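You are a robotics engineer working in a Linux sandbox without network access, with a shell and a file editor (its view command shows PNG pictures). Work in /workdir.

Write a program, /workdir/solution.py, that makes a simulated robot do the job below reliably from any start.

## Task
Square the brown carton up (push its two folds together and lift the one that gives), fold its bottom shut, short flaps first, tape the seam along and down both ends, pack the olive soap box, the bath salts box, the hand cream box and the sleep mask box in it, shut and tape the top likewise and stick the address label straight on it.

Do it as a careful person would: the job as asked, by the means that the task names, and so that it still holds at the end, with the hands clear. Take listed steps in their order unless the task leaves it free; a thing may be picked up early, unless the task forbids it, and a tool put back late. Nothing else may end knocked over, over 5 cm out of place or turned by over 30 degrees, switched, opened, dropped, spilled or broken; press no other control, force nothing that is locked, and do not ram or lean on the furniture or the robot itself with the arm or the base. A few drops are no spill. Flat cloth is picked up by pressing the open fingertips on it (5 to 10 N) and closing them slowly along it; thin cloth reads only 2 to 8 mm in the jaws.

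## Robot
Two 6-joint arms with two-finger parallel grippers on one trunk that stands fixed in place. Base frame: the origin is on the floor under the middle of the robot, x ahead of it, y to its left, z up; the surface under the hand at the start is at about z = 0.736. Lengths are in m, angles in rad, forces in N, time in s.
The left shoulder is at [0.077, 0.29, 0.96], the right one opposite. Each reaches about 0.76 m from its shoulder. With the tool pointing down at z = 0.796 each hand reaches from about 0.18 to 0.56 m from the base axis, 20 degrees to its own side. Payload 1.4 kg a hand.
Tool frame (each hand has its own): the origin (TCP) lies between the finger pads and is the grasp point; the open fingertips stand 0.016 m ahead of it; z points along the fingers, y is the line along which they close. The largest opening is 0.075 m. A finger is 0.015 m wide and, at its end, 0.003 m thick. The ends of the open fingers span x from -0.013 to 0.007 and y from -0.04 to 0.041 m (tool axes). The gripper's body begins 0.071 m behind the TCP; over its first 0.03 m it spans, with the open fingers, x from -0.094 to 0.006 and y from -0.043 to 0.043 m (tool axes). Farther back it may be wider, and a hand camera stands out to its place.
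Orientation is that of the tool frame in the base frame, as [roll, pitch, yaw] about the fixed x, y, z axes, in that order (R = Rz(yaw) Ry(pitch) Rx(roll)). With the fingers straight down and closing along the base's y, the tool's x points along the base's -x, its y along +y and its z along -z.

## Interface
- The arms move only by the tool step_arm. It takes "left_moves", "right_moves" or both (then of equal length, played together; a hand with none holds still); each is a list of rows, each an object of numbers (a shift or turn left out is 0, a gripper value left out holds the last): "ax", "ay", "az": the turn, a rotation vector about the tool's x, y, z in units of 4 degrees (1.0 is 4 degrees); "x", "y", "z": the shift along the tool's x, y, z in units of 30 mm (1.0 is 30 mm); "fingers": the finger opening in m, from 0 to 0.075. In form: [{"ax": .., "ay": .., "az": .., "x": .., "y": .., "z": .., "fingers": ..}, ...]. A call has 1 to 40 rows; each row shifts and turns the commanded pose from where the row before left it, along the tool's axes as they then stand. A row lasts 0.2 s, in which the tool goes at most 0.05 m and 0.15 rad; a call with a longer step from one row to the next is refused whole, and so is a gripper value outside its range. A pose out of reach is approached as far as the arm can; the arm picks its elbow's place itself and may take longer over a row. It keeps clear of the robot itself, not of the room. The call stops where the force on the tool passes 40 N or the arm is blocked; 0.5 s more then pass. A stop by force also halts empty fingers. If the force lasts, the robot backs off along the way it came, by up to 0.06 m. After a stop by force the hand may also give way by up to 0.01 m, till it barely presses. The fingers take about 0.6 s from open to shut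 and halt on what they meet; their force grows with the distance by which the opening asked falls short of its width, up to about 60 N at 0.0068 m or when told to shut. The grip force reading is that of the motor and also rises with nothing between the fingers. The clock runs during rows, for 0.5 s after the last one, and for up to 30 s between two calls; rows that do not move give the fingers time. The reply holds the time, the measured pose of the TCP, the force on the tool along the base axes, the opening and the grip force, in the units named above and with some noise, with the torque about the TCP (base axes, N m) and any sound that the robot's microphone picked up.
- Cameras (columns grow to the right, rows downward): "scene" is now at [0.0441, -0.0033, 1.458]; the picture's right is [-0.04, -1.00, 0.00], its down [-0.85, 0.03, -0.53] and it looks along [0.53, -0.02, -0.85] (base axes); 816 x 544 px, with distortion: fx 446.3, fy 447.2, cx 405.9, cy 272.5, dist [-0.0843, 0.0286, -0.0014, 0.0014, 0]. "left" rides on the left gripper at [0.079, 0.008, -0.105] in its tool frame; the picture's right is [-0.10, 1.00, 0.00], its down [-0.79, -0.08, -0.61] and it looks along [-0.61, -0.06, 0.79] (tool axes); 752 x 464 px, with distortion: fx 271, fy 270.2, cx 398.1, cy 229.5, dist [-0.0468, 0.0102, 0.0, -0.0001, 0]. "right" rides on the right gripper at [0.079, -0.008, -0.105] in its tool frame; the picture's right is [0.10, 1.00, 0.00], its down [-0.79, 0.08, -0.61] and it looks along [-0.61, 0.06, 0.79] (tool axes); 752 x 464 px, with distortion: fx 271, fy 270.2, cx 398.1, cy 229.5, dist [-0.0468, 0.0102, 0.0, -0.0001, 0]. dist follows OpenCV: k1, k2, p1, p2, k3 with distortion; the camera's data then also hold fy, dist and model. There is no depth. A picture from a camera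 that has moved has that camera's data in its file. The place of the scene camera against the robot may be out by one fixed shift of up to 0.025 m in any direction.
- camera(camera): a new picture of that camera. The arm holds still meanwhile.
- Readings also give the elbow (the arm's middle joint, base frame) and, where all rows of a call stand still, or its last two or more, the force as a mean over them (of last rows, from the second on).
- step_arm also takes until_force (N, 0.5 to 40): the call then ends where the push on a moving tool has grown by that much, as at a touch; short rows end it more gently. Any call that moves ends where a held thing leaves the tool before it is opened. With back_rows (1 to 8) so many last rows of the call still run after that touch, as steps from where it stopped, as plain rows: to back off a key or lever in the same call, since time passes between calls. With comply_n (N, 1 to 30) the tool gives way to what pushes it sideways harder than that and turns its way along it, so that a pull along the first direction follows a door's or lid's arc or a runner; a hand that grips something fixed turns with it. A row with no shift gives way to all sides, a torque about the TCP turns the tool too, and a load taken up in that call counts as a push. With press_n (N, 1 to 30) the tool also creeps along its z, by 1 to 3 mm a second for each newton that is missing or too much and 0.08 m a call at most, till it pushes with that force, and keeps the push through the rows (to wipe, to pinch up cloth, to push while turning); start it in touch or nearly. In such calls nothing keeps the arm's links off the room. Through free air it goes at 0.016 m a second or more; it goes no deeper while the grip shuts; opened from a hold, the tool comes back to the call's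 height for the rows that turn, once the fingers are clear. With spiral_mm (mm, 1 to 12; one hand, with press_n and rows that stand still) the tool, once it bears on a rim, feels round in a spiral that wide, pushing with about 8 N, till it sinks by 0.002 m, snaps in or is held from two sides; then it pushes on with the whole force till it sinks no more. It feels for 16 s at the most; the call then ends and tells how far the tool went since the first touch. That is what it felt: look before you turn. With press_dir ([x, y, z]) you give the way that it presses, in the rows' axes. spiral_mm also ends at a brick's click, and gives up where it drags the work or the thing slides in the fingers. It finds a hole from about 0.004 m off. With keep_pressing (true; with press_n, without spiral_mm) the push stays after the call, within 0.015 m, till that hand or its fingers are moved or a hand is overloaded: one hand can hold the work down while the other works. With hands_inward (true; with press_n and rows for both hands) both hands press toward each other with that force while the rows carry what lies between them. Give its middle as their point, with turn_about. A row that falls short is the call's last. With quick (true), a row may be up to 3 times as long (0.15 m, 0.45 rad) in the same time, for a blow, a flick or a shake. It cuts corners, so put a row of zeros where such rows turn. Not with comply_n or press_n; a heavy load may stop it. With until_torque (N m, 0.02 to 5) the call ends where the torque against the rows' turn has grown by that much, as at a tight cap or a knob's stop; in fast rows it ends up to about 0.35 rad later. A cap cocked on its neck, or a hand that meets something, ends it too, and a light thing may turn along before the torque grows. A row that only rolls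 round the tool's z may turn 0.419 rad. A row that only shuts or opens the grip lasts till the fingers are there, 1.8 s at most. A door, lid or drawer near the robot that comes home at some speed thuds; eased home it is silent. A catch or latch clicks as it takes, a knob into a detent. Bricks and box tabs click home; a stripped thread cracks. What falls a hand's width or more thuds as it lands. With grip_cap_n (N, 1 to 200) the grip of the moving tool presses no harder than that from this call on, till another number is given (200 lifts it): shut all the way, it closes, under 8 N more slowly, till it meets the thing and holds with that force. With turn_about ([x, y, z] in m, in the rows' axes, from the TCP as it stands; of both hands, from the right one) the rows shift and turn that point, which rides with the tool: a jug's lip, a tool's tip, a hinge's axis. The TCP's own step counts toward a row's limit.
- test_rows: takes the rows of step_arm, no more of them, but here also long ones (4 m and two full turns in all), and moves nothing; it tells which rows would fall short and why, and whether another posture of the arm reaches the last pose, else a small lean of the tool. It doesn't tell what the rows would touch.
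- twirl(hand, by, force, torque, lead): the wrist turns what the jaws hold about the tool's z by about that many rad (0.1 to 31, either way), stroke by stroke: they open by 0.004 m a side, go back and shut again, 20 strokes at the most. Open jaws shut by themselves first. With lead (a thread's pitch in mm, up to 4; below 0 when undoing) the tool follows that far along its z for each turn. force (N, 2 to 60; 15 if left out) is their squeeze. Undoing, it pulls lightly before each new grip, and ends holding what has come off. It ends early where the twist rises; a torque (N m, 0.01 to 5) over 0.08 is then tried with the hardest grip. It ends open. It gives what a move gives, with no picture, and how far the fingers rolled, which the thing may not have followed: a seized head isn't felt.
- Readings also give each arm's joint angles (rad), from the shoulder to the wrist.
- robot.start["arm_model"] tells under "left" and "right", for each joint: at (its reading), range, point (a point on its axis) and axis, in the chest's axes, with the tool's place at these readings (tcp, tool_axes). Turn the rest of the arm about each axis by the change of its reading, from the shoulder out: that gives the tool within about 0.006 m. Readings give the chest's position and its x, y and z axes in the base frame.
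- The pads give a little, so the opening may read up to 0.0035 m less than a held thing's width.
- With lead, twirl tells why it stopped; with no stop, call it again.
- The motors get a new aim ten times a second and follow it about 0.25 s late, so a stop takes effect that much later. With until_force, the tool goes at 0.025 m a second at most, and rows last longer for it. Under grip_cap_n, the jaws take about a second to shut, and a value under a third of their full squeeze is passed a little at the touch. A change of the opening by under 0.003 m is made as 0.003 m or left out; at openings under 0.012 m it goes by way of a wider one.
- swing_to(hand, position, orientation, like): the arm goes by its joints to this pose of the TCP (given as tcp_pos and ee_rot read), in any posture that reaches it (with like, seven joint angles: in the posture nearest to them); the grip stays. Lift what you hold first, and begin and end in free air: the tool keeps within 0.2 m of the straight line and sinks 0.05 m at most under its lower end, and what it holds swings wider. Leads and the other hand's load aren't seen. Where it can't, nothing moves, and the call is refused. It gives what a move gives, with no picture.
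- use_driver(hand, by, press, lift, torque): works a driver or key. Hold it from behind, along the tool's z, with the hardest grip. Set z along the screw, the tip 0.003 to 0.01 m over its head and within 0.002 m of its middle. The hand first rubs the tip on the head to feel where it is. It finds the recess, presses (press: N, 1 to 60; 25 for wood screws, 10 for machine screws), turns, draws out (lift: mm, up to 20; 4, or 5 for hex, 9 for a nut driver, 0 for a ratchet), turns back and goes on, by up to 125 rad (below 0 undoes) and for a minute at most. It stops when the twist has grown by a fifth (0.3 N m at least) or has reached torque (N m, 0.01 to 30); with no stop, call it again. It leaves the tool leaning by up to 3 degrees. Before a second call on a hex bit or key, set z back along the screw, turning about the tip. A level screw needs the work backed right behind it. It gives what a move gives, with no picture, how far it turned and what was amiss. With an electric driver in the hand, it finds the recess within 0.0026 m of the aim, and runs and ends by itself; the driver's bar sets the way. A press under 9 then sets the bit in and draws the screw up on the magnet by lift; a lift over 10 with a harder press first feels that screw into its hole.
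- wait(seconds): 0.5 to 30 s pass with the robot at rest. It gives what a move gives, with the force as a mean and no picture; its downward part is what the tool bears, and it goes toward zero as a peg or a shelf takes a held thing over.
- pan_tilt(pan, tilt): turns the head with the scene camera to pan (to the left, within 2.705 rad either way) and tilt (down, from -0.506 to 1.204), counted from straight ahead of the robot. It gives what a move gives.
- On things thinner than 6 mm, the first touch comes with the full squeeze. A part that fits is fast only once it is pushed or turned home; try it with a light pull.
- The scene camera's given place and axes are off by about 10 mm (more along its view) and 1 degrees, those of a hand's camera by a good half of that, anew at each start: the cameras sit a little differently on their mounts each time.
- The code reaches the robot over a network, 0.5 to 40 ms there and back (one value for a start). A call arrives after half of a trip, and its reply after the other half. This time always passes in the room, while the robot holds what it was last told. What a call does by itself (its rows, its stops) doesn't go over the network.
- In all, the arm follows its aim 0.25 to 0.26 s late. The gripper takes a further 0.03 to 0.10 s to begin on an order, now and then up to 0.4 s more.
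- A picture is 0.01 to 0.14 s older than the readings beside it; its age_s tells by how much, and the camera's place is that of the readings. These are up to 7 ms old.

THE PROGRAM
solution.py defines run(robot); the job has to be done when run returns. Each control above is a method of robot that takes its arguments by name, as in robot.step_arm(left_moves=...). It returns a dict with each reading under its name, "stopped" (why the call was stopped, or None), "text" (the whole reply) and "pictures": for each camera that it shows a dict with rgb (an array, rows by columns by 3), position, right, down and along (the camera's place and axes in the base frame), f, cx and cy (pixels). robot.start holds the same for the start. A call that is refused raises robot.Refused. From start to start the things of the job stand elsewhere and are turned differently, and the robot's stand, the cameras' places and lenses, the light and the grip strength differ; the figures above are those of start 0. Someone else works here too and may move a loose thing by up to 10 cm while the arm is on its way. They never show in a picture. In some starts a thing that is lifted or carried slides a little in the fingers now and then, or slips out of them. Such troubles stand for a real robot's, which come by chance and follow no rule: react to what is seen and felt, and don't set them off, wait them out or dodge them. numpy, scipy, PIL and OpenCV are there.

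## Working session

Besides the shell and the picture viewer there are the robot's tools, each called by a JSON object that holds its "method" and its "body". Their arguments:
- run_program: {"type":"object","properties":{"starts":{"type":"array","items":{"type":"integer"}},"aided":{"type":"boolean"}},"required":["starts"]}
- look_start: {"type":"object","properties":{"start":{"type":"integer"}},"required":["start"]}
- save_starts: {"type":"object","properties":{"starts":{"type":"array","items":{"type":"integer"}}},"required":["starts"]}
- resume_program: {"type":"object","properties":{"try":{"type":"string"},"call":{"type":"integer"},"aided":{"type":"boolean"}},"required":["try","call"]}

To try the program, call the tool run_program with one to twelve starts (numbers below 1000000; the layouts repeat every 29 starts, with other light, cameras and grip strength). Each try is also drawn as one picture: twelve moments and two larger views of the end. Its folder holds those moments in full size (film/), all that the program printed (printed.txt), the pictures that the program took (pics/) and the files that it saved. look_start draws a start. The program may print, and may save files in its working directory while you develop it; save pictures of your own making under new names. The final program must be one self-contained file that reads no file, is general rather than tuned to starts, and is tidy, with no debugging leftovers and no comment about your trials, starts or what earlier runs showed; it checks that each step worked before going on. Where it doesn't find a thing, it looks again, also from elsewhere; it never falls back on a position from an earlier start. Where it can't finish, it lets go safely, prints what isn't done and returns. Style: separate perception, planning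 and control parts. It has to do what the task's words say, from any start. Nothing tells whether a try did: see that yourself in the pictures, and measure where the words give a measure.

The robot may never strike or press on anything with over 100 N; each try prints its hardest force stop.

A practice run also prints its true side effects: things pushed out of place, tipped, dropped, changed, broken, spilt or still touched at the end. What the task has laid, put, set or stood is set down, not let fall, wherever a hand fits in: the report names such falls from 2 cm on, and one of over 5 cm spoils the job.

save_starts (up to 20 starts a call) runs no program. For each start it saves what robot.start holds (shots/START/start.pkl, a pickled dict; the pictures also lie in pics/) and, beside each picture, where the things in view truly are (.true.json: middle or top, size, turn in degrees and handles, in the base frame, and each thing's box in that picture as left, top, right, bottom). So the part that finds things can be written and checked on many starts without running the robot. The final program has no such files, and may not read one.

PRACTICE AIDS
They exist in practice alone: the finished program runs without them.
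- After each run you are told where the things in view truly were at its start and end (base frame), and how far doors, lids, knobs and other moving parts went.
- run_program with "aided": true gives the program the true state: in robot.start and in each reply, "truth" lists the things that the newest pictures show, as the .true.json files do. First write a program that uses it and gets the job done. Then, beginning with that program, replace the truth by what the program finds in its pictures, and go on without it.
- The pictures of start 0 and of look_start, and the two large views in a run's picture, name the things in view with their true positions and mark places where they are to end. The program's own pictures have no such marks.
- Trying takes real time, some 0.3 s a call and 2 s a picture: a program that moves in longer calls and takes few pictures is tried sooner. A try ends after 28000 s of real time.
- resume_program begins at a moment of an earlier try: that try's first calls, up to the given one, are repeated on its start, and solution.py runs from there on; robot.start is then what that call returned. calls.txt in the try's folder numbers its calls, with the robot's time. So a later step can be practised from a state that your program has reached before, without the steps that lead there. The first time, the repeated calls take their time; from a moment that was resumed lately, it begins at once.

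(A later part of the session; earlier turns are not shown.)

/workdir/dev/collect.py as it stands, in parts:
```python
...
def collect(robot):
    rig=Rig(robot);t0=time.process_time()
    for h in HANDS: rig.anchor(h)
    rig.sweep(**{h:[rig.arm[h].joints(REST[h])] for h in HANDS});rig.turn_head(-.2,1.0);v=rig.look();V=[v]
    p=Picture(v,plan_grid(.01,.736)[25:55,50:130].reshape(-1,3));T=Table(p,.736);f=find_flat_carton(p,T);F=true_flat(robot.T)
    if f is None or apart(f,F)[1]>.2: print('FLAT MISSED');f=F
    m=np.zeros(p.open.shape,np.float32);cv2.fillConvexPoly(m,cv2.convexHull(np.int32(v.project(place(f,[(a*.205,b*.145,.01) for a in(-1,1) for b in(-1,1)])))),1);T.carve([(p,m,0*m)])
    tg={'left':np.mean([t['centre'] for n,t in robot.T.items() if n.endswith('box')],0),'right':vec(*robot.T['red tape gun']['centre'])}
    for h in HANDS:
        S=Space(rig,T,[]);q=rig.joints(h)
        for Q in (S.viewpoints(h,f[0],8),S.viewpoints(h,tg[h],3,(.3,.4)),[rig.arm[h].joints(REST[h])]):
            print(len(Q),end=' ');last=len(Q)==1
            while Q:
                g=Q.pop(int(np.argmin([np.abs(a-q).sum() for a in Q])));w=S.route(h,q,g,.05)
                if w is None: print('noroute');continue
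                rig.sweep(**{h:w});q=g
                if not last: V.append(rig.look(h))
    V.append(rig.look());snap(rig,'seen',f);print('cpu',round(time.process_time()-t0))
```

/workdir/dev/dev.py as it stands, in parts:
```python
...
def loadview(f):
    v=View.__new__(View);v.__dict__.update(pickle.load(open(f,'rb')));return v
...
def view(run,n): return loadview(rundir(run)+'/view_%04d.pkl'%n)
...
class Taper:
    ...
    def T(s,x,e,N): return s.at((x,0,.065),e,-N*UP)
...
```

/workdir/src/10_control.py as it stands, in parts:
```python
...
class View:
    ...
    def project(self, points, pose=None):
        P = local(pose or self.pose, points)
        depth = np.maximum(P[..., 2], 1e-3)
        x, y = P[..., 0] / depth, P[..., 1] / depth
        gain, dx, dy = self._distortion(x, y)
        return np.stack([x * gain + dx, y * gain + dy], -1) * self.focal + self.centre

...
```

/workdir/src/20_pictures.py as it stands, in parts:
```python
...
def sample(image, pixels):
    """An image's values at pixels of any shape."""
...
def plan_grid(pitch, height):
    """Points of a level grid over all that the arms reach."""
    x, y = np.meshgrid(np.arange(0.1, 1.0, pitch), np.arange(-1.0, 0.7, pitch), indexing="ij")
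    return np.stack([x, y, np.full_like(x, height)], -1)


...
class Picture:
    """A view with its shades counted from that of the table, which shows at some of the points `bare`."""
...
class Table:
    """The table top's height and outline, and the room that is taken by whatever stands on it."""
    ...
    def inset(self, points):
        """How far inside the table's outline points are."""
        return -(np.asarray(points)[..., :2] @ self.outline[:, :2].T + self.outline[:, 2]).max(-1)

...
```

```bash
cd /workdir && cat dev/mk.sh dev/dry.py dev/v.py dev/build.py tmp/lay.py tmp/mont.py && cat solution.py
```

```text
#!/bin/bash
{ echo "import sys; sys.path.insert(0,'/workdir/dev')"; echo "from dev import *"; cat; cat <<'X'
def run(robot):
    try: exp(Spy(robot))
    except Unfinished as e: print("UNFINISHED",e)
    finally: robot.pan_tilt(pan=2.6,tilt=-0.5)
X
} > /workdir/solution.py
"dry run of solution.py with an ideal robot: prints slack warnings only"
import sys;sys.path.insert(0,'/workdir/dev')
import dev
from dev import *
def follow(s,paths,fingers=None,hold=0):
    for h,p in paths.items():
        sl=min(s.arm[h].slack(x) for x in p)
        if sl<0: print('  path slack',h,round(sl,2))
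        s.aim[h]=p[-1]
        if fingers and h in fingers: s.reading[h+'_grip_width']=fingers[h]
    return True
Rig.follow=follow;Rig.pose=lambda s,h:s.aim[h];Rig.settle=lambda s,*a,**k:None;Rig.look=lambda s,n='scene':types.SimpleNamespace(truth=s.robot.T);Rig.turn_head=lambda *a:None;Rig.wait=lambda *a:None
Rig.joints=lambda s,h:s.arm[h].joints(s.aim[h]);dev.cstate=lambda rig,cam=0,guess=None,tag='':guess
Rig.anchor=lambda *a:None;dev.gunerr=lambda *a:None;dev.regun=lambda r,t:t;dev.show=lambda *a,**k:None;dev.state=lambda rig,*a,**k:rig.robot.T;dev.snap=lambda *a,**k:None
ns={};exec(open('/workdir/solution.py').read(),ns);ns['exp'](types.SimpleNamespace(T={},now={},n=0))
from dev import *
import argparse
ap=argparse.ArgumentParser();ap.add_argument('run',nargs='?');ap.add_argument('-s',default=':');ap.add_argument('-c',type=int,default=4);ap.add_argument('-z',type=float,default=1);ap.add_argument('--hz',type=float);ap.add_argument('--crop',default='250,60,750,440');ap.add_argument('--hcrop');ap.add_argument('-n');ap.add_argument('-k');ap.add_argument('--noflip',action='store_true')
a=ap.parse_args()
run=a.run or sorted(os.listdir('/workdir/runs'))[-1]
fs=sorted(glob.glob(rundir(run)+'/view_*.pkl'))
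if a.k: fs=[f for f in fs if any((lambda r:int(r[0])<=int(f[-8:-4])<=int(r[-1]))(k.split('-')) for k in a.k.split(','))]
V=[loadview(f) for f in fs]
if a.n: V=[v for v in V if v.name in a.n.split(',')]
V=eval('V[%s]'%a.s);ims=[]
for v in V:
    im=bgr(v);cr=a.crop if v.name=='scene' else a.hcrop;z=a.z if v.name=='scene' else (a.hz or a.z*(1 if a.hcrop else .665))
    if cr: x0,y0,x1,y1=map(int,cr.split(','));im=im[y0:y1,x0:x1]
    if v.name!='scene' and not a.noflip: im=im[::-1,::-1]
    ims.append(cv2.resize(im,None,fx=z,fy=z,interpolation=cv2.INTER_CUBIC if z>1 else cv2.INTER_AREA))
mont(ims,'/workdir/tmp/m0.png',min(a.c,len(ims)),1,[v.n for v in V])
import glob
def source(): return ''.join(open(f).read() for f in sorted(glob.glob('/workdir/src/*.py')))
if __name__=='__main__': open('/workdir/solution.py','w').write(source())
import sys; sys.path.insert(0,'/workdir/dev')
from dev import *
import json
def layout(s):
    T={}
    for c in ('scene','left','right'):
        for t in json.load(open('/workdir/shots/%d/pics/000_%s.true.json'%(s,c)))['things']: T[t['name']]=t
    return T
if __name__=='__main__':
    ims=[];K=260
    px=lambda p:np.int32(np.round(np.column_stack([(0.45-np.atleast_2d(p)[:,1])*K,(0.9-np.atleast_2d(p)[:,0])*K])))
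    for s in range(29):
        T=layout(s);im=np.full((int(.75*K),int(1.2*K),3),255,np.uint8)
        for g in np.arange(-.7,.9,.1):
            cv2.line(im,tuple(px(vec(0,g))[0]),tuple(px(vec(1,g))[0]),(225,225,225) if abs(g)>.01 else (150,150,150));cv2.line(im,tuple(px(vec(g,-1))[0]),tuple(px(vec(g,1))[0]),(225,225,225) if abs(g-.4)>.01 else (150,150,150))
        def rect(c,sz,yaw,col,t=1):
            P=place((vec(c[0],c[1],0),rot_z(rad(yaw))),[(a*sz[0]/2,b*sz[1]/2,0) for a,b in((1,1),(1,-1),(-1,-1),(-1,1))]);cv2.polylines(im,[px(P)],True,col,t)
        C=true_flat(T);rect(C[0],(.38,.263),deg(heading(C[1][:,0])),(0,100,200),2)
        for n,t in T.items():
            if 'carton' in n and 'leaflet' not in n or 'size' not in t or 'centre' not in t: continue
            rect(t['centre'],t['size'],t['yaw'],(0,0,255) if 'gun' in n else (0,160,0) if 'box' in n else (255,0,0) if 'label' in n else (0,0,0))
        ims.append(im)
    mont(ims,'/workdir/tmp/m0.png',5,1,list(range(29)))
    names={}
    for s in range(29):
        for n in layout(s): names[n]=names.get(n,0)+1
    print(names)
import sys,numpy as np,cv2
def mont(files,out,cols=3,scale=1.0,labels=None):
    ims=[cv2.imread(f) if isinstance(f,str) else f for f in files]
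    h=max(i.shape[0] for i in ims);w=max(i.shape[1] for i in ims)
    rows=(len(ims)+cols-1)//cols
    M=np.zeros((rows*h,cols*w,3),np.uint8)
    for k,i in enumerate(ims):
        r,c=divmod(k,cols)
        M[r*h:r*h+i.shape[0],c*w:c*w+i.shape[1]]=i
        if labels: cv2.putText(M,str(labels[k]),(c*w+5,r*h+25),0,0.8,(0,255,255),2)
    if scale!=1: M=cv2.resize(M,None,fx=scale,fy=scale,interpolation=cv2.INTER_AREA)
    cv2.imwrite(out,M)
import sys; sys.path.insert(0,'/workdir/dev')
from dev import *
from collect import collect as exp
def run(robot):
    try: exp(Spy(robot))
    except Unfinished as e: print("UNFINISHED",e)
    finally: robot.pan_tilt(pan=2.6,tilt=-0.5)
```

```bash
cd /workdir && for r in 021 022 028 029 032 033 037 044; do echo "#### $r"; cat runs/${r}_*/solution.py | sed -n '3,100p' | grep -v "^def run\|^    try\|^    except\|traceback"; done
```

```text
#### 021
def exp(robot):
    rig,F=restore(robot,'010','cal')
    for h in HANDS: rig.anchor(h)
    lean=lambda d,a:-UP*np.cos(rad(a))+d*np.sin(rad(a))
    for i,(la,lb) in enumerate([(3,-3),(12,6),(20,14)]):
        if i: F=(true_flat(robot.T)[0]+vec(-.002,-.003,0),true_flat(robot.T)[1])
        ex,ey=F[1][:,0],F[1][:,1]
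        RL=pointing(lean(ex,la),-ex);RR=pointing(lean(-ex,lb),-ex)
        L0=holding(place(F,(-.202,0,.001)),RL);R0=holding(place(F,(.202,0,.001)),RR)
        sw(rig,left=shifted(L0,UP*.06),right=shifted(R0,UP*.06),) ;rig.grip(left=0.0,right=0.0)
        go(rig,left=shifted(L0,UP*.02),right=shifted(R0,UP*.02));rig.settle(*HANDS)
        go(rig,left=pushing(L0,-UP*1),right=pushing(R0,-UP*1),step=.006)
        L=shifted(L0,ex*.008);R=shifted(R0,-ex*.008)
        go(rig,left=pushing(L,-UP*4+ex*8),right=pushing(R,-ex*8),step=.004);show(rig);state(rig)
        R=shifted(R,UP*.02)
        for f in (10,15,20,25,30):
            go(rig,left=pushing(L,-UP*5+ex*f),right=pushing(R,-ex*f-UP*f*.06),step=.004);show(rig,tag=f);T=state(rig,None)
            if T.get('brown carton left wall',{}).get('now',0)>4: break
        rig.look('left');rig.look('right')
        if T.get('brown carton left wall',{}).get('now',0)>4:
            snap(rig,'popped',F);return
        go(rig,left=pushing(L,-UP*4+ex*8),right=pushing(shifted(R,-UP*.02),-ex*8),step=.004)
        go(rig,left=[L0,shifted(L0,UP*.06)],right=[R0,shifted(R0,UP*.06)],step=.01);state(rig)
    finally: robot.pan_tilt(pan=2.6,tilt=-0.5)
#### 022
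def exp(robot):
    rig,F=restore(robot,'021','popped')
    ex,ey=F[1][:,0],F[1][:,1]
    L=rig.aim['left'][:2];R=rig.aim['right'][:2];RR=R[1]
    c0=rig.where('right');R=holding(c0,RR)
    go(rig,left=pushing(L,-UP*2+ex*3),right=pushing(R,-ex*3),step=.004);show(rig);state(rig,None)
    arc=lambda a:.16*(ex*np.cos(rad(a))+UP*np.sin(rad(a)))
    def at(a,f):
        d=-unit(.22*ex+arc(a))
        go(rig,left=pushing(L,-UP*2+ex*f*abs(d@ex)),right=pushing(holding(c0+arc(a)-arc(13.1),RR),d*f+UP*.5),step=.008)
    for f in (2,4,6,8):
        at(17,f);show(rig,tag=f);state(rig,None)
    for a,f in ((25,6),(40,4),(60,3)):
        at(a,f);show(rig,tag=a);state(rig,None)
    state(rig);rig.look('right')
    snap(rig,'sixty',F)
    p=c0+arc(60)-arc(13.1)
    for a in (75,90):
        q=p+ex*.16*(np.cos(rad(a))-.5)+UP*.006
        go(rig,left=pushing(L,-UP*2+ex*1),right=pushing(holding(q,RR),-ex*1),step=.008);show(rig,tag=a);state(rig,None)
    state(rig)
    go(rig,left=pushing(L,-UP*2),right=holding(q+ex*.1,RR),step=.008);state(rig,None);rig.wait(5);state(rig)
    finally: robot.pan_tilt(pan=2.6,tilt=-0.5)
#### 028
def exp(robot):
    rig,F=restore(robot,'022','sixty')
    ex,ey=F[1][:,0],F[1][:,1]
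    L=rig.aim['left'][:2];RR=rig.aim['right'][1]
    B=place(F,(.03,0,.004))
    def on(a,r,out=.008):
        a=rad(a);return holding(B+r*(ex*np.cos(a)+UP*np.sin(a))+out*(ex*np.sin(a)-UP*np.cos(a)),RR)
    L=swung(L,place(L,TIP),-ey*rad(12))
    go(rig,left=pushing(L,-UP*2+ex*1),right=pushing(on(75,.145),-ex*1),step=.008)
    go(rig,left=pushing(L,-UP*2+ex*1),right=pushing(on(88,.14),-ex*1-UP*.5),step=.008);show(rig);cstate(rig)
    for i in range(4): rig.wait(30);show(rig,'right');cstate(rig,None)
    for a in (80,70,60,40): go(rig,right=shifted(on(88,.14),ex*.16*np.cos(rad(a))),step=.008);cstate(rig,None)
    cstate(rig);snap(rig,'held',F)
    finally: robot.pan_tilt(pan=2.6,tilt=-0.5)
#### 029
def shape(th): return Carton((vec(.46,0,1.0),rot_y(-rad(55))@rot_z(rad(-90))),rad(th))
G=lambda c,d=0:{h:back(flap_grip(c,END_WALL[h],flip=h=='left',along=-.03*(h=='left')),d) for h in HANDS}
def exp(robot):
    rig,F=restore(robot,'028','held')
    c=true_carton(view('028',117).truth);table=F[0][2];O=true_boxes(robot.T)
    ex,ey=F[1][:,0],F[1][:,1]
    go(rig,left=shifted(rig.aim['left'],UP*.1-ex*.02),right=shifted(rig.aim['right'],UP*.05))
    rig.grip(right=.06,left=.05)
    g=flap_grip(c,LEFT,along=-.03,depth=.02,flip=1);g=swung(g,g[0],c.flap(LEFT)[1][:,0]*rad(47));n=-c.flap(LEFT)[1][:,1]
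    travel(rig,'right',(vec(.33,-.35,1.03),tool(0,30)),O+c.panels());travel(rig,'left',shifted(g,-ey*.025+UP*.005),O+c.panels())
    go(rig,left=g,step=.015);rig.settle('left');rig.grip(left=.028);cstate(rig,guess=c)
    go(rig,left=shifted(g,UP*.04+ey*.005),step=.01,fingers={'left':0.0},hold=2);show(rig,'left');cstate(rig,guess=c)
    go(rig,left=shifted(g,UP*.22),step=.02);cstate(rig,guess=c)
    c=shape(38);go(rig,left=G(c)['left'],step=.02);rig.settle('left');c=cstate(rig,guess=c)
    travel(rig,'right',G(c,.055)['right'],O+c.panels());go(rig,right=G(c)['right'],step=.015);rig.settle('right');rig.grip(right=0);show(rig)
    def to(*ths):
        go(rig,step=.015,**{h:[G(shape(t))[h] for t in ths] for h in HANDS});show(rig);return cstate(rig,guess=c)
    to(40);snap(rig,'two',F)
    to(70,100,130);to(100,70);rig.grip(right=.075);cstate(rig,guess=c);rig.grip(right=0)
    to(100,130,150);to(120,90);rig.grip(right=.075);cstate(rig,guess=c);rig.grip(right=0)
    snap(rig,'bent',F)
    finally: robot.pan_tilt(pan=2.6,tilt=-0.5)
#### 032
def shape(th): return Carton((vec(.46,0,1.0),rot_y(-rad(55))@rot_z(rad(-90))),rad(th))
G=lambda c,d=0:{h:back(flap_grip(c,END_WALL[h],flip=h=='left',along=-.03*(h=='left')),d) for h in HANDS}
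def exp(robot):
    rig,F=restore(robot,'029','two');table=F[0][2];O=true_boxes(robot.T);c=shape(90)
    def to(*ths):
        go(rig,step=.015,**{h:[G(shape(t))[h] for t in ths] for h in HANDS});return cstate(rig,None,guess=c)
    to(70,100,138);to(88)
    c=Carton((vec(.38,-.14,table+.1315),rot_z(rad(-90))));c.flaps[0,[1,3]]=rad([-15,-35])
    up=lambda P,d:{h:shifted(p,UP*d) for h,p in P.items()}
    go(rig,step=.02,**up(G(c),.02));rig.settle(*HANDS)
    go(rig,step=.008,**up(G(c),-.003));show(rig);c=cstate(rig,guess=c);snap(rig,'down',(F,c))
    R={h:rig.aim[h][1] for h in HANDS};c.angle=SQUARE
    def P(h,a,w,r=.045):
        out=-np.sign(R[h][:,1]@c.wall(END_WALL[h])[1][:,1])
        return holding(place(c.flap(END_WALL[h],UPPER,rad(a)),(-.03*(h=='left'),-BOARD/2,r)),R[h],vec(0,out*w/2,.016))
    def to(A,w):
        go(rig,step=.006,fingers=dict(left=w,right=w),**{h:[P(h,a,w) for a in A] for h in HANDS});show(rig);return cstate(rig,None,guess=c)
    to([-10],.025);to([10],.05);to([30],.05);cstate(rig,guess=c);to([50],.05);to([70],.05);to([90],.05);cstate(rig,guess=c);to([110,125],.05)
    c=cstate(rig,guess=c);snap(rig,'short',(F,c))
    go(rig,step=.01,**up(rig.aim,.09));rig.wait(3);cstate(rig,guess=c)
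    finally: robot.pan_tilt(pan=2.6,tilt=-0.5)
#### 033
def exp(robot):
    rig,(F,c)=restore(robot,'032','down');table=F[0][2];O=true_boxes(robot.T);c.angle=SQUARE
    h='right';cr=c.flap(RIGHT,UPPER,0);A0=rig.aim[h]
    go(rig,step=.012,right=[swung(A0,cr[0],-cr[1][:,0]*rad(a)) for a in (10,20,30,40)]);show(rig);cstate(rig,guess=c)
    R=rig.aim[h][1]
    def P(a,w,lean,r=.05):
        Q=turn(cr[1][:,0]*rad(lean))@R
        out=-np.sign(Q[:,1]@cr[1][:,1])
        return holding(place(c.flap(RIGHT,UPPER,rad(a)),(0,-BOARD/2,r)),Q,vec(0,out*w/2,.016))
    def to(a,w,lean,r=.05):
        go(rig,step=.008,fingers=dict(right=w),right=P(a,w,lean,r));show(rig);return cstate(rig,None,guess=c)
    to(35,.02,5,.042);to(50,.045,15,.045);cstate(rig,guess=c);to(70,.05,25);to(90,.05,30);cstate(rig,guess=c);snap(rig,'one',(F,c))
    to(40,.05,30);to(15,.05,30);to(50,.05,30);to(90,.05,30);rig.wait(30);to(40,.05,30);to(15,.05,30);to(50,.05,30);to(90,.05,30);to(125,.05,40);cstate(rig,guess=c)
    to(90,.05,30);to(60,.05,30);to(30,.05,30);rig.wait(20);cstate(rig,guess=c)
    finally: robot.pan_tilt(pan=2.6,tilt=-0.5)
#### 037
def exp(robot):
    rig,(F,c)=restore(robot,'036','shorts');table=F[0][2];O=true_boxes(robot.T)
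    def st(cam=None): show(rig);return cstate(rig,cam,guess=c)
    def off(h,v): go(rig,step=.02,**{h:shifted(rig.aim[h][:2],vec(*v))})
    off('right',(0,-.02,.13));c=st()
    R={h:leaning(c,h,35,0,'short') for h in HANDS}
    P=lambda A,N:{h:press(rig,h,c,END_WALL[h],A,R[h],.055,.02,N) for h in HANDS}
    for h in HANDS[::-1]: travel(rig,h,P(25,0)[h][0],O+c.panels())
    rig.settle(*HANDS)
    go(rig,step=.01,**P(arc(45,110),4));st();go(rig,step=.01,hold=8,**P(arc(120,135),4));st('scene')
    go(rig,step=.02,**P(arc(120,20),0));c=st('scene')
    RL=leaning(c,'left',40,20,'short');RR=leaning(c,'right',30,0,'short',-1)
    travel(rig,'left',press(rig,'left',c,NEAR,-25,RL,.07,-.08,0)[0],O+c.panels())
    H=lambda z:holding(place(c.pose,(-.05,.03,SHORT_HINGE+z)),RR)
    travel(rig,'right',H(.05),O+c.panels());rig.settle(*HANDS);go(rig,step=.01,right=pushing(H(-.02),-3*UP));st('scene');snap(rig,'held',(F,c))
    go(rig,step=.008,left=press(rig,'left',c,NEAR,arc(-10,40),RL,.06,-.08,2));st()
    go(rig,step=.008,left=press(rig,'left',c,NEAR,arc(50,70),RL,.06,-.08,4));st('scene')
    off('right',(0.005,-.03,.13));c2=st();go(rig,step=.008,left=press(rig,'left',c,NEAR,[80,90],RL,.06,-.08,8));c=st('scene');snap(rig,'near',(F,c))
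    RR=leaning(c,'right',50,-15,'short')
    travel(rig,'right',press(rig,'right',c,FAR,-25,RR,.07,-.02,0)[0],O+c.panels());rig.settle('right')
    go(rig,step=.008,right=press(rig,'right',c,FAR,arc(-10,40),RR,.06,-.02,2));st('scene')
    go(rig,step=.008,right=press(rig,'right',c,FAR,arc(50,90),RR,.06,-.02,7));c=st('scene');snap(rig,'far',(F,c))
    finally: robot.pan_tilt(pan=2.6,tilt=-0.5)
#### 044
def exp(robot):
    rig,(F,c)=restore(robot,'037','held');table=F[0][2];O=true_boxes(robot.T)
    def st(cam=None): show(rig);return cstate(rig,cam,guess=c)
    def off(h,v): go(rig,step=.02,**{h:shifted(rig.aim[h][:2],vec(*v))})
    def G(h,a,N=0):
        t=rad(25 if h=='left' else 45)
        return pushing(compose(c.flap(NEAR if h=='left' else FAR,UPPER,rad(a)),(vec(-.1,0,.07),pointing((np.cos(t),0,-np.sin(t)),Y*SIDE[h]))),-N*UP)
    rig.grip(left=.04)
    travel(rig,'left',back(G('left',0),.05),O+c.panels());rig.settle('left');go(rig,step=.015,left=G('left',0));rig.grip(left=0)
    go(rig,step=.02,left=[G('left',a,2) for a in arc(10,45)]);st()
    off('right',(0.005,-.03,.13));c=st();rig.grip(right=.04)
    P=(G('right',0)[0],G('right',18)[1]);travel(rig,'right',shifted(P,-.045*G('right',0)[1][:,2]),O+c.panels());rig.settle('right');go(rig,step=.015,right=P);rig.grip(right=0)
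    go(rig,step=.02,right=[G('right',a,2) for a in arc(10,45)]);st('scene')
    c=Carton((vec(.43,-.17,c.pose[0][2]),rot_z(rad(-85))),c.angle)
    go(rig,step=.01,**{h:[shifted(rig.aim[h][:2],.01*UP),shifted(G(h,45),.01*UP),G(h,45,2)] for h in HANDS});st()
    go(rig,step=.02,hold=10,**{h:[G(h,a,3) for a in arc(55,80)] for h in HANDS});st()
    go(rig,step=.02,**{h:[G(h,a,0) for a in arc(65,42)] for h in HANDS})
    rig.grip(right=.035);go(rig,step=.02,right=[back(rig.aim['right'],.06),shifted(back(rig.aim['right'],.06),-.08*Y)])
    c=Carton((vec(.45,-.17,c.pose[0][2]),rot_z(rad(-55))),c.angle)
    go(rig,step=.015,left=[shifted(rig.aim['left'][:2],.005*UP),shifted(G('left',42),.005*UP),G('left',42,0)]);st()
    rig.grip(left=.035)
    go(rig,step=.02,left=back(rig.aim['left'],.05));c=st('scene');snap(rig,'longs',(F,c))
    O=true_boxes(robot.T,['red tape gun'])+c.panels();TG,GG=fetch_gun(rig,O)
    travel(rig,'right',compose(gun_at(place(c.pose,(.16,0,0.01)),-c.pose[1][:,0],105),TG),O);rig.settle('right');rig.look();gunerr(rig,TG);TG=regun(rig,TG)
    RL=leaning(c,'left',45,0,'short');rig.grip(left=.075)
    H=lambda z,N=0:pushing(holding(place(c.pose,(-.075,0,.0525+z)),RL),-N*UP)
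    travel(rig,'left',H(.08),O);rig.settle('left');go(rig,step=.01,left=H(.04,5));st()
    go(rig,step=.01,left=H(0,12),fingers=dict(left=.035));c=st('scene');snap(rig,'ready',(F,c,TG,GG))
    t=Taper(c,TG);h='right';L=rig.aim['left']
    go(rig,right=t.W(.055,108,0,.012),step=.015);rig.settle('right')
    track(rig,h,t.W(.055,108,5),left=pushing(L,-12*UP-3*t.tr));track(rig,h,t.W(.03,108,5));track(rig,h,t.W(.012,108,4));track(rig,h,t.K(20,106,2),left=L)
    track(rig,h,[t.K(a,100,1.5) for a in (45,70,90)]);track(rig,h,t.T(.085,95,5));st('scene');track(rig,h,t.T(.06,90,10))
    go(rig,left=shifted(L[:2],t.tr*.04+UP*.05));st()
    L=holding(place(c.pose,(-.03,.06,.0525)),tool(-92,55,-28));O=true_boxes(robot.T,['red tape gun'])+c.panels()
    travel(rig,'left',shifted(back(L,.03),.01*UP),O,fingers=dict(left=0));rig.settle('left')
    for x in (.02,-.03,-.08): track(rig,h,t.T(x,82+x*100,8))
    st('scene');go(rig,left=pushing(L,-10*UP),step=.01);st('scene');snap(rig,'top',(F,c,TG,GG))
    finally: robot.pan_tilt(pan=2.6,tilt=-0.5)
```

```bash
cd /workdir && ls runs | tail -15 && python3 tmp/lay.py
```

```text
056_start14
057_start14
058_start14
059_start0
059_start1
059_start10
059_start11
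059_start2
059_start3
059_start4
059_start5
059_start6
059_start7
059_start8
059_start9
{'brown carton': 26, 'olive soap box': 29, 'brown carton inside': 29, 'bath salts box': 29, 'hand cream box': 29, 'sleep mask box': 29, 'address label': 29, 'brown carton left bottom flap': 29, 'brown carton front bottom flap': 29, 'brown carton left wall': 29, 'brown carton back bottom flap': 29, 'brown carton back wall': 29, 'brown carton left top flap': 28, 'brown carton front top flap': 26, 'brown carton back top flap': 20, 'twine spool': 29, 'brown carton right bottom flap': 4, 'label feeder': 5, 'toilet roll': 3}
```

View /workdir/tmp/m0.png

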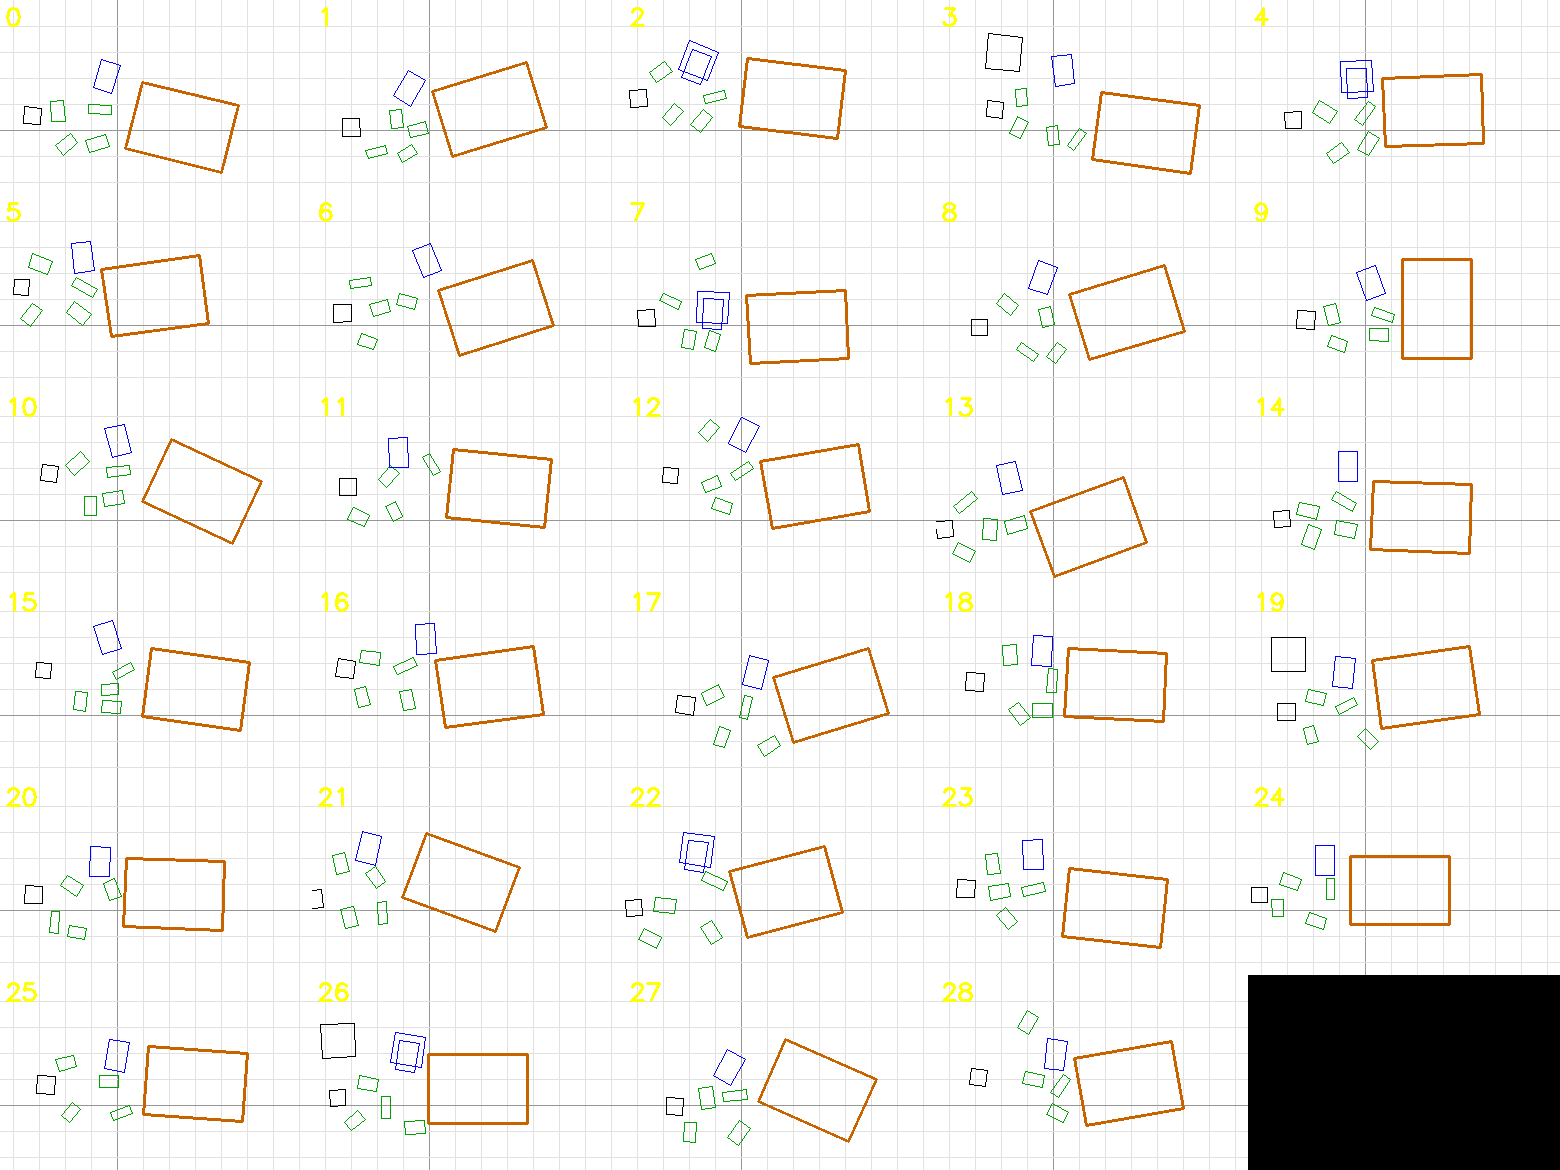

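View /workdir/start0/pics/000_scene.png

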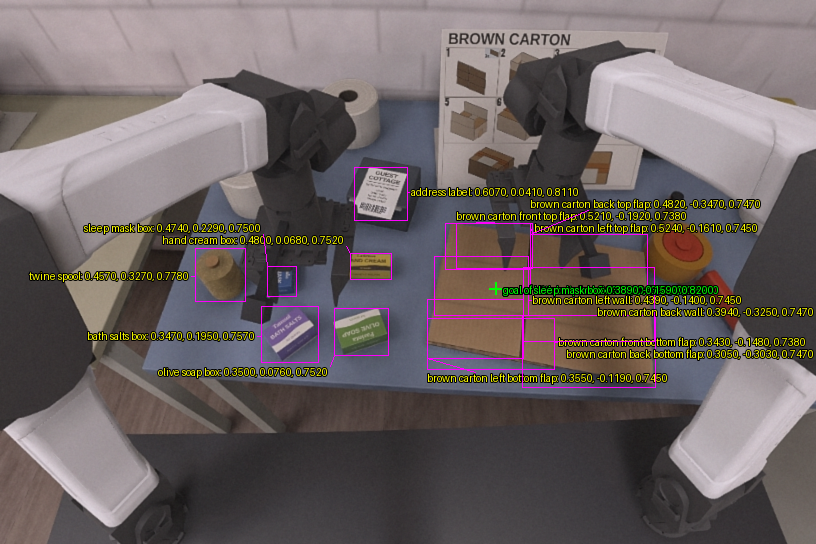

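```bash
cd /workdir && python3 dev/v.py 059_start3 -c 5 --hz .42 -z .39 --crop 0,0,816,544 && cat runs/059_start3/printed.txt | head; ls runs/059_start3 | head -20
```

```text
8 3 1 8 3 1 SNAP seen call 52
cpu 2
calls.txt
film
film.png
log.pkl
pics
printed.txt
snap_seen.pkl
solution.py
view_0005.pkl
view_0007.pkl
view_0009.pkl
view_0011.pkl
view_0013.pkl
view_0015.pkl
view_0017.pkl
view_0019.pkl
view_0021.pkl
view_0023.pkl
view_0025.pkl
view_0027.pkl
```

View /workdir/tmp/m0.png

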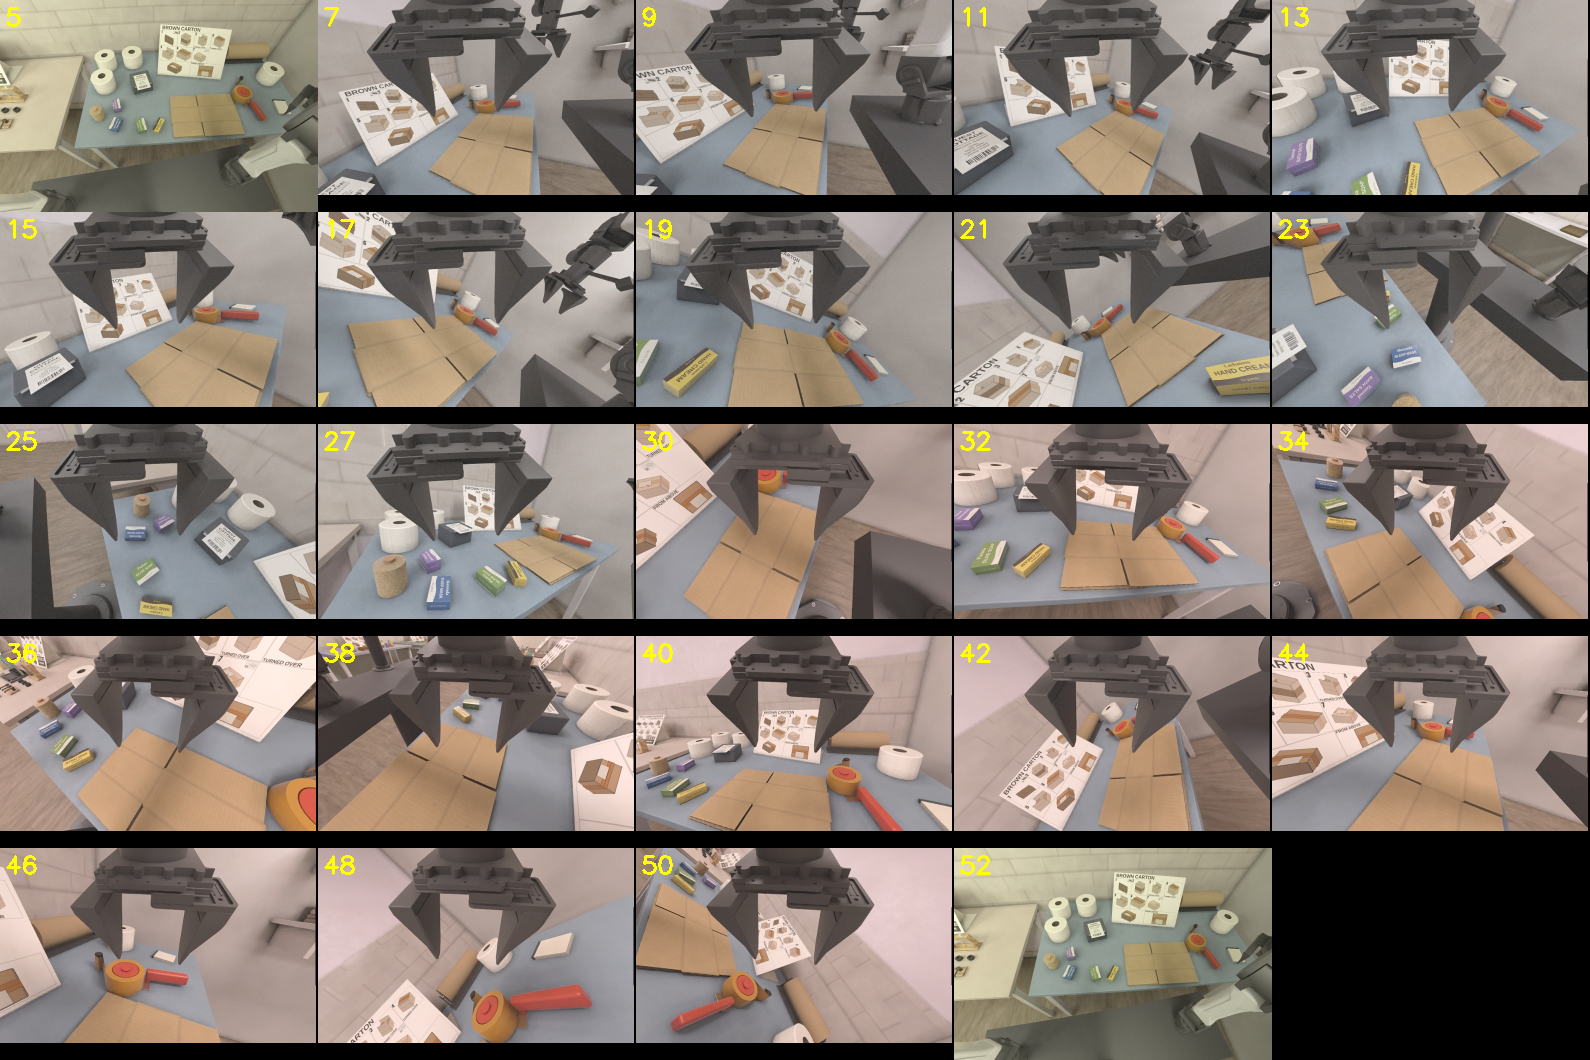

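```bash
cd /workdir && cat > tmp/red.py <<'E'
import sys; sys.path.insert(0,'/workdir/dev')
from dev import *
for s in range(12):
    v=view('059_start%d/'%s if 0 else '059_start%d'%s,5) if 0 else loadview('/workdir/runs/059_start%d/view_0005.pkl'%s)
    p=Picture(v,plan_grid(.01,.736)[25:55,50:130].reshape(-1,3));T=Table(p,.736)
    G=plan_grid(.005,.77);px=v.project(G);g=sample(p.green,px);w=sample(p.warm,px)
    m=(g<-.22)&(w>.7)&(T.inset(G)>0)
    print(s,m.sum(),np.median(G[m],0),np.median(g[m]),np.median(w[m]),np.median(sample(p.light,px)[m]),v.truth.get('red tape gun',{}).get('centre'))
E
python3 tmp/red.py
python3 - <<'E'
s=open('/workdir/dev/collect.py').read()
s=s.replace("'right':vec(*robot.T['red tape gun']['centre'])}","'right':red}").replace("    tg={","    G=plan_grid(.005,.77);px=v.project(G);red=G[(sample(p.green,px)<-.22)&(sample(p.warm,px)>.7)&(T.inset(G)>0)].mean(0)\n    tg={")
open('/workdir/dev/collect.py','w').write(s)
E
```

```text
0 375 [ 0.42 -0.58  0.77] -0.26001614 1.3360466 -0.5199759 [0.449, -0.53, 0.765]
1 423 [ 0.505 -0.575  0.77 ] -0.36851656 1.2032342 -0.5820966 [0.517, -0.508, 0.761]
2 396 [ 0.665 -0.46   0.77 ] -0.48978364 1.1658494 -0.52549005 None
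3 328 [ 0.38  -0.635  0.77 ] -0.25939798 1.2148852 -0.6711778 [0.433, -0.627, 0.764]
4 395 [ 0.485 -0.605  0.77 ] -0.42366087 0.99253225 -0.3350749 [0.509, -0.563, 0.768]
5 330 [ 0.62 -0.43  0.77] -0.41216046 1.0584476 -0.2660594 None
6 398 [ 0.57  -0.545  0.77 ] -0.39043415 1.2597425 -0.44909018 None
7 364 [ 0.51  -0.455  0.77 ] -0.3749586 1.2902191 -0.410464 None
8 356 [ 0.49 -0.53  0.77] -0.3932001 1.3221028 -0.5555501 [0.509, -0.548, 0.769]
9 353 [ 0.43 -0.55  0.77] -0.52055335 1.0563079 -0.40275812 [0.429, -0.565, 0.777]
10 431 [ 0.56 -0.63  0.77] -0.5870986 1.1742747 -0.6516241 None
11 389 [ 0.595 -0.59   0.77 ] -0.27560565 1.3685473 -0.57810134 None
```

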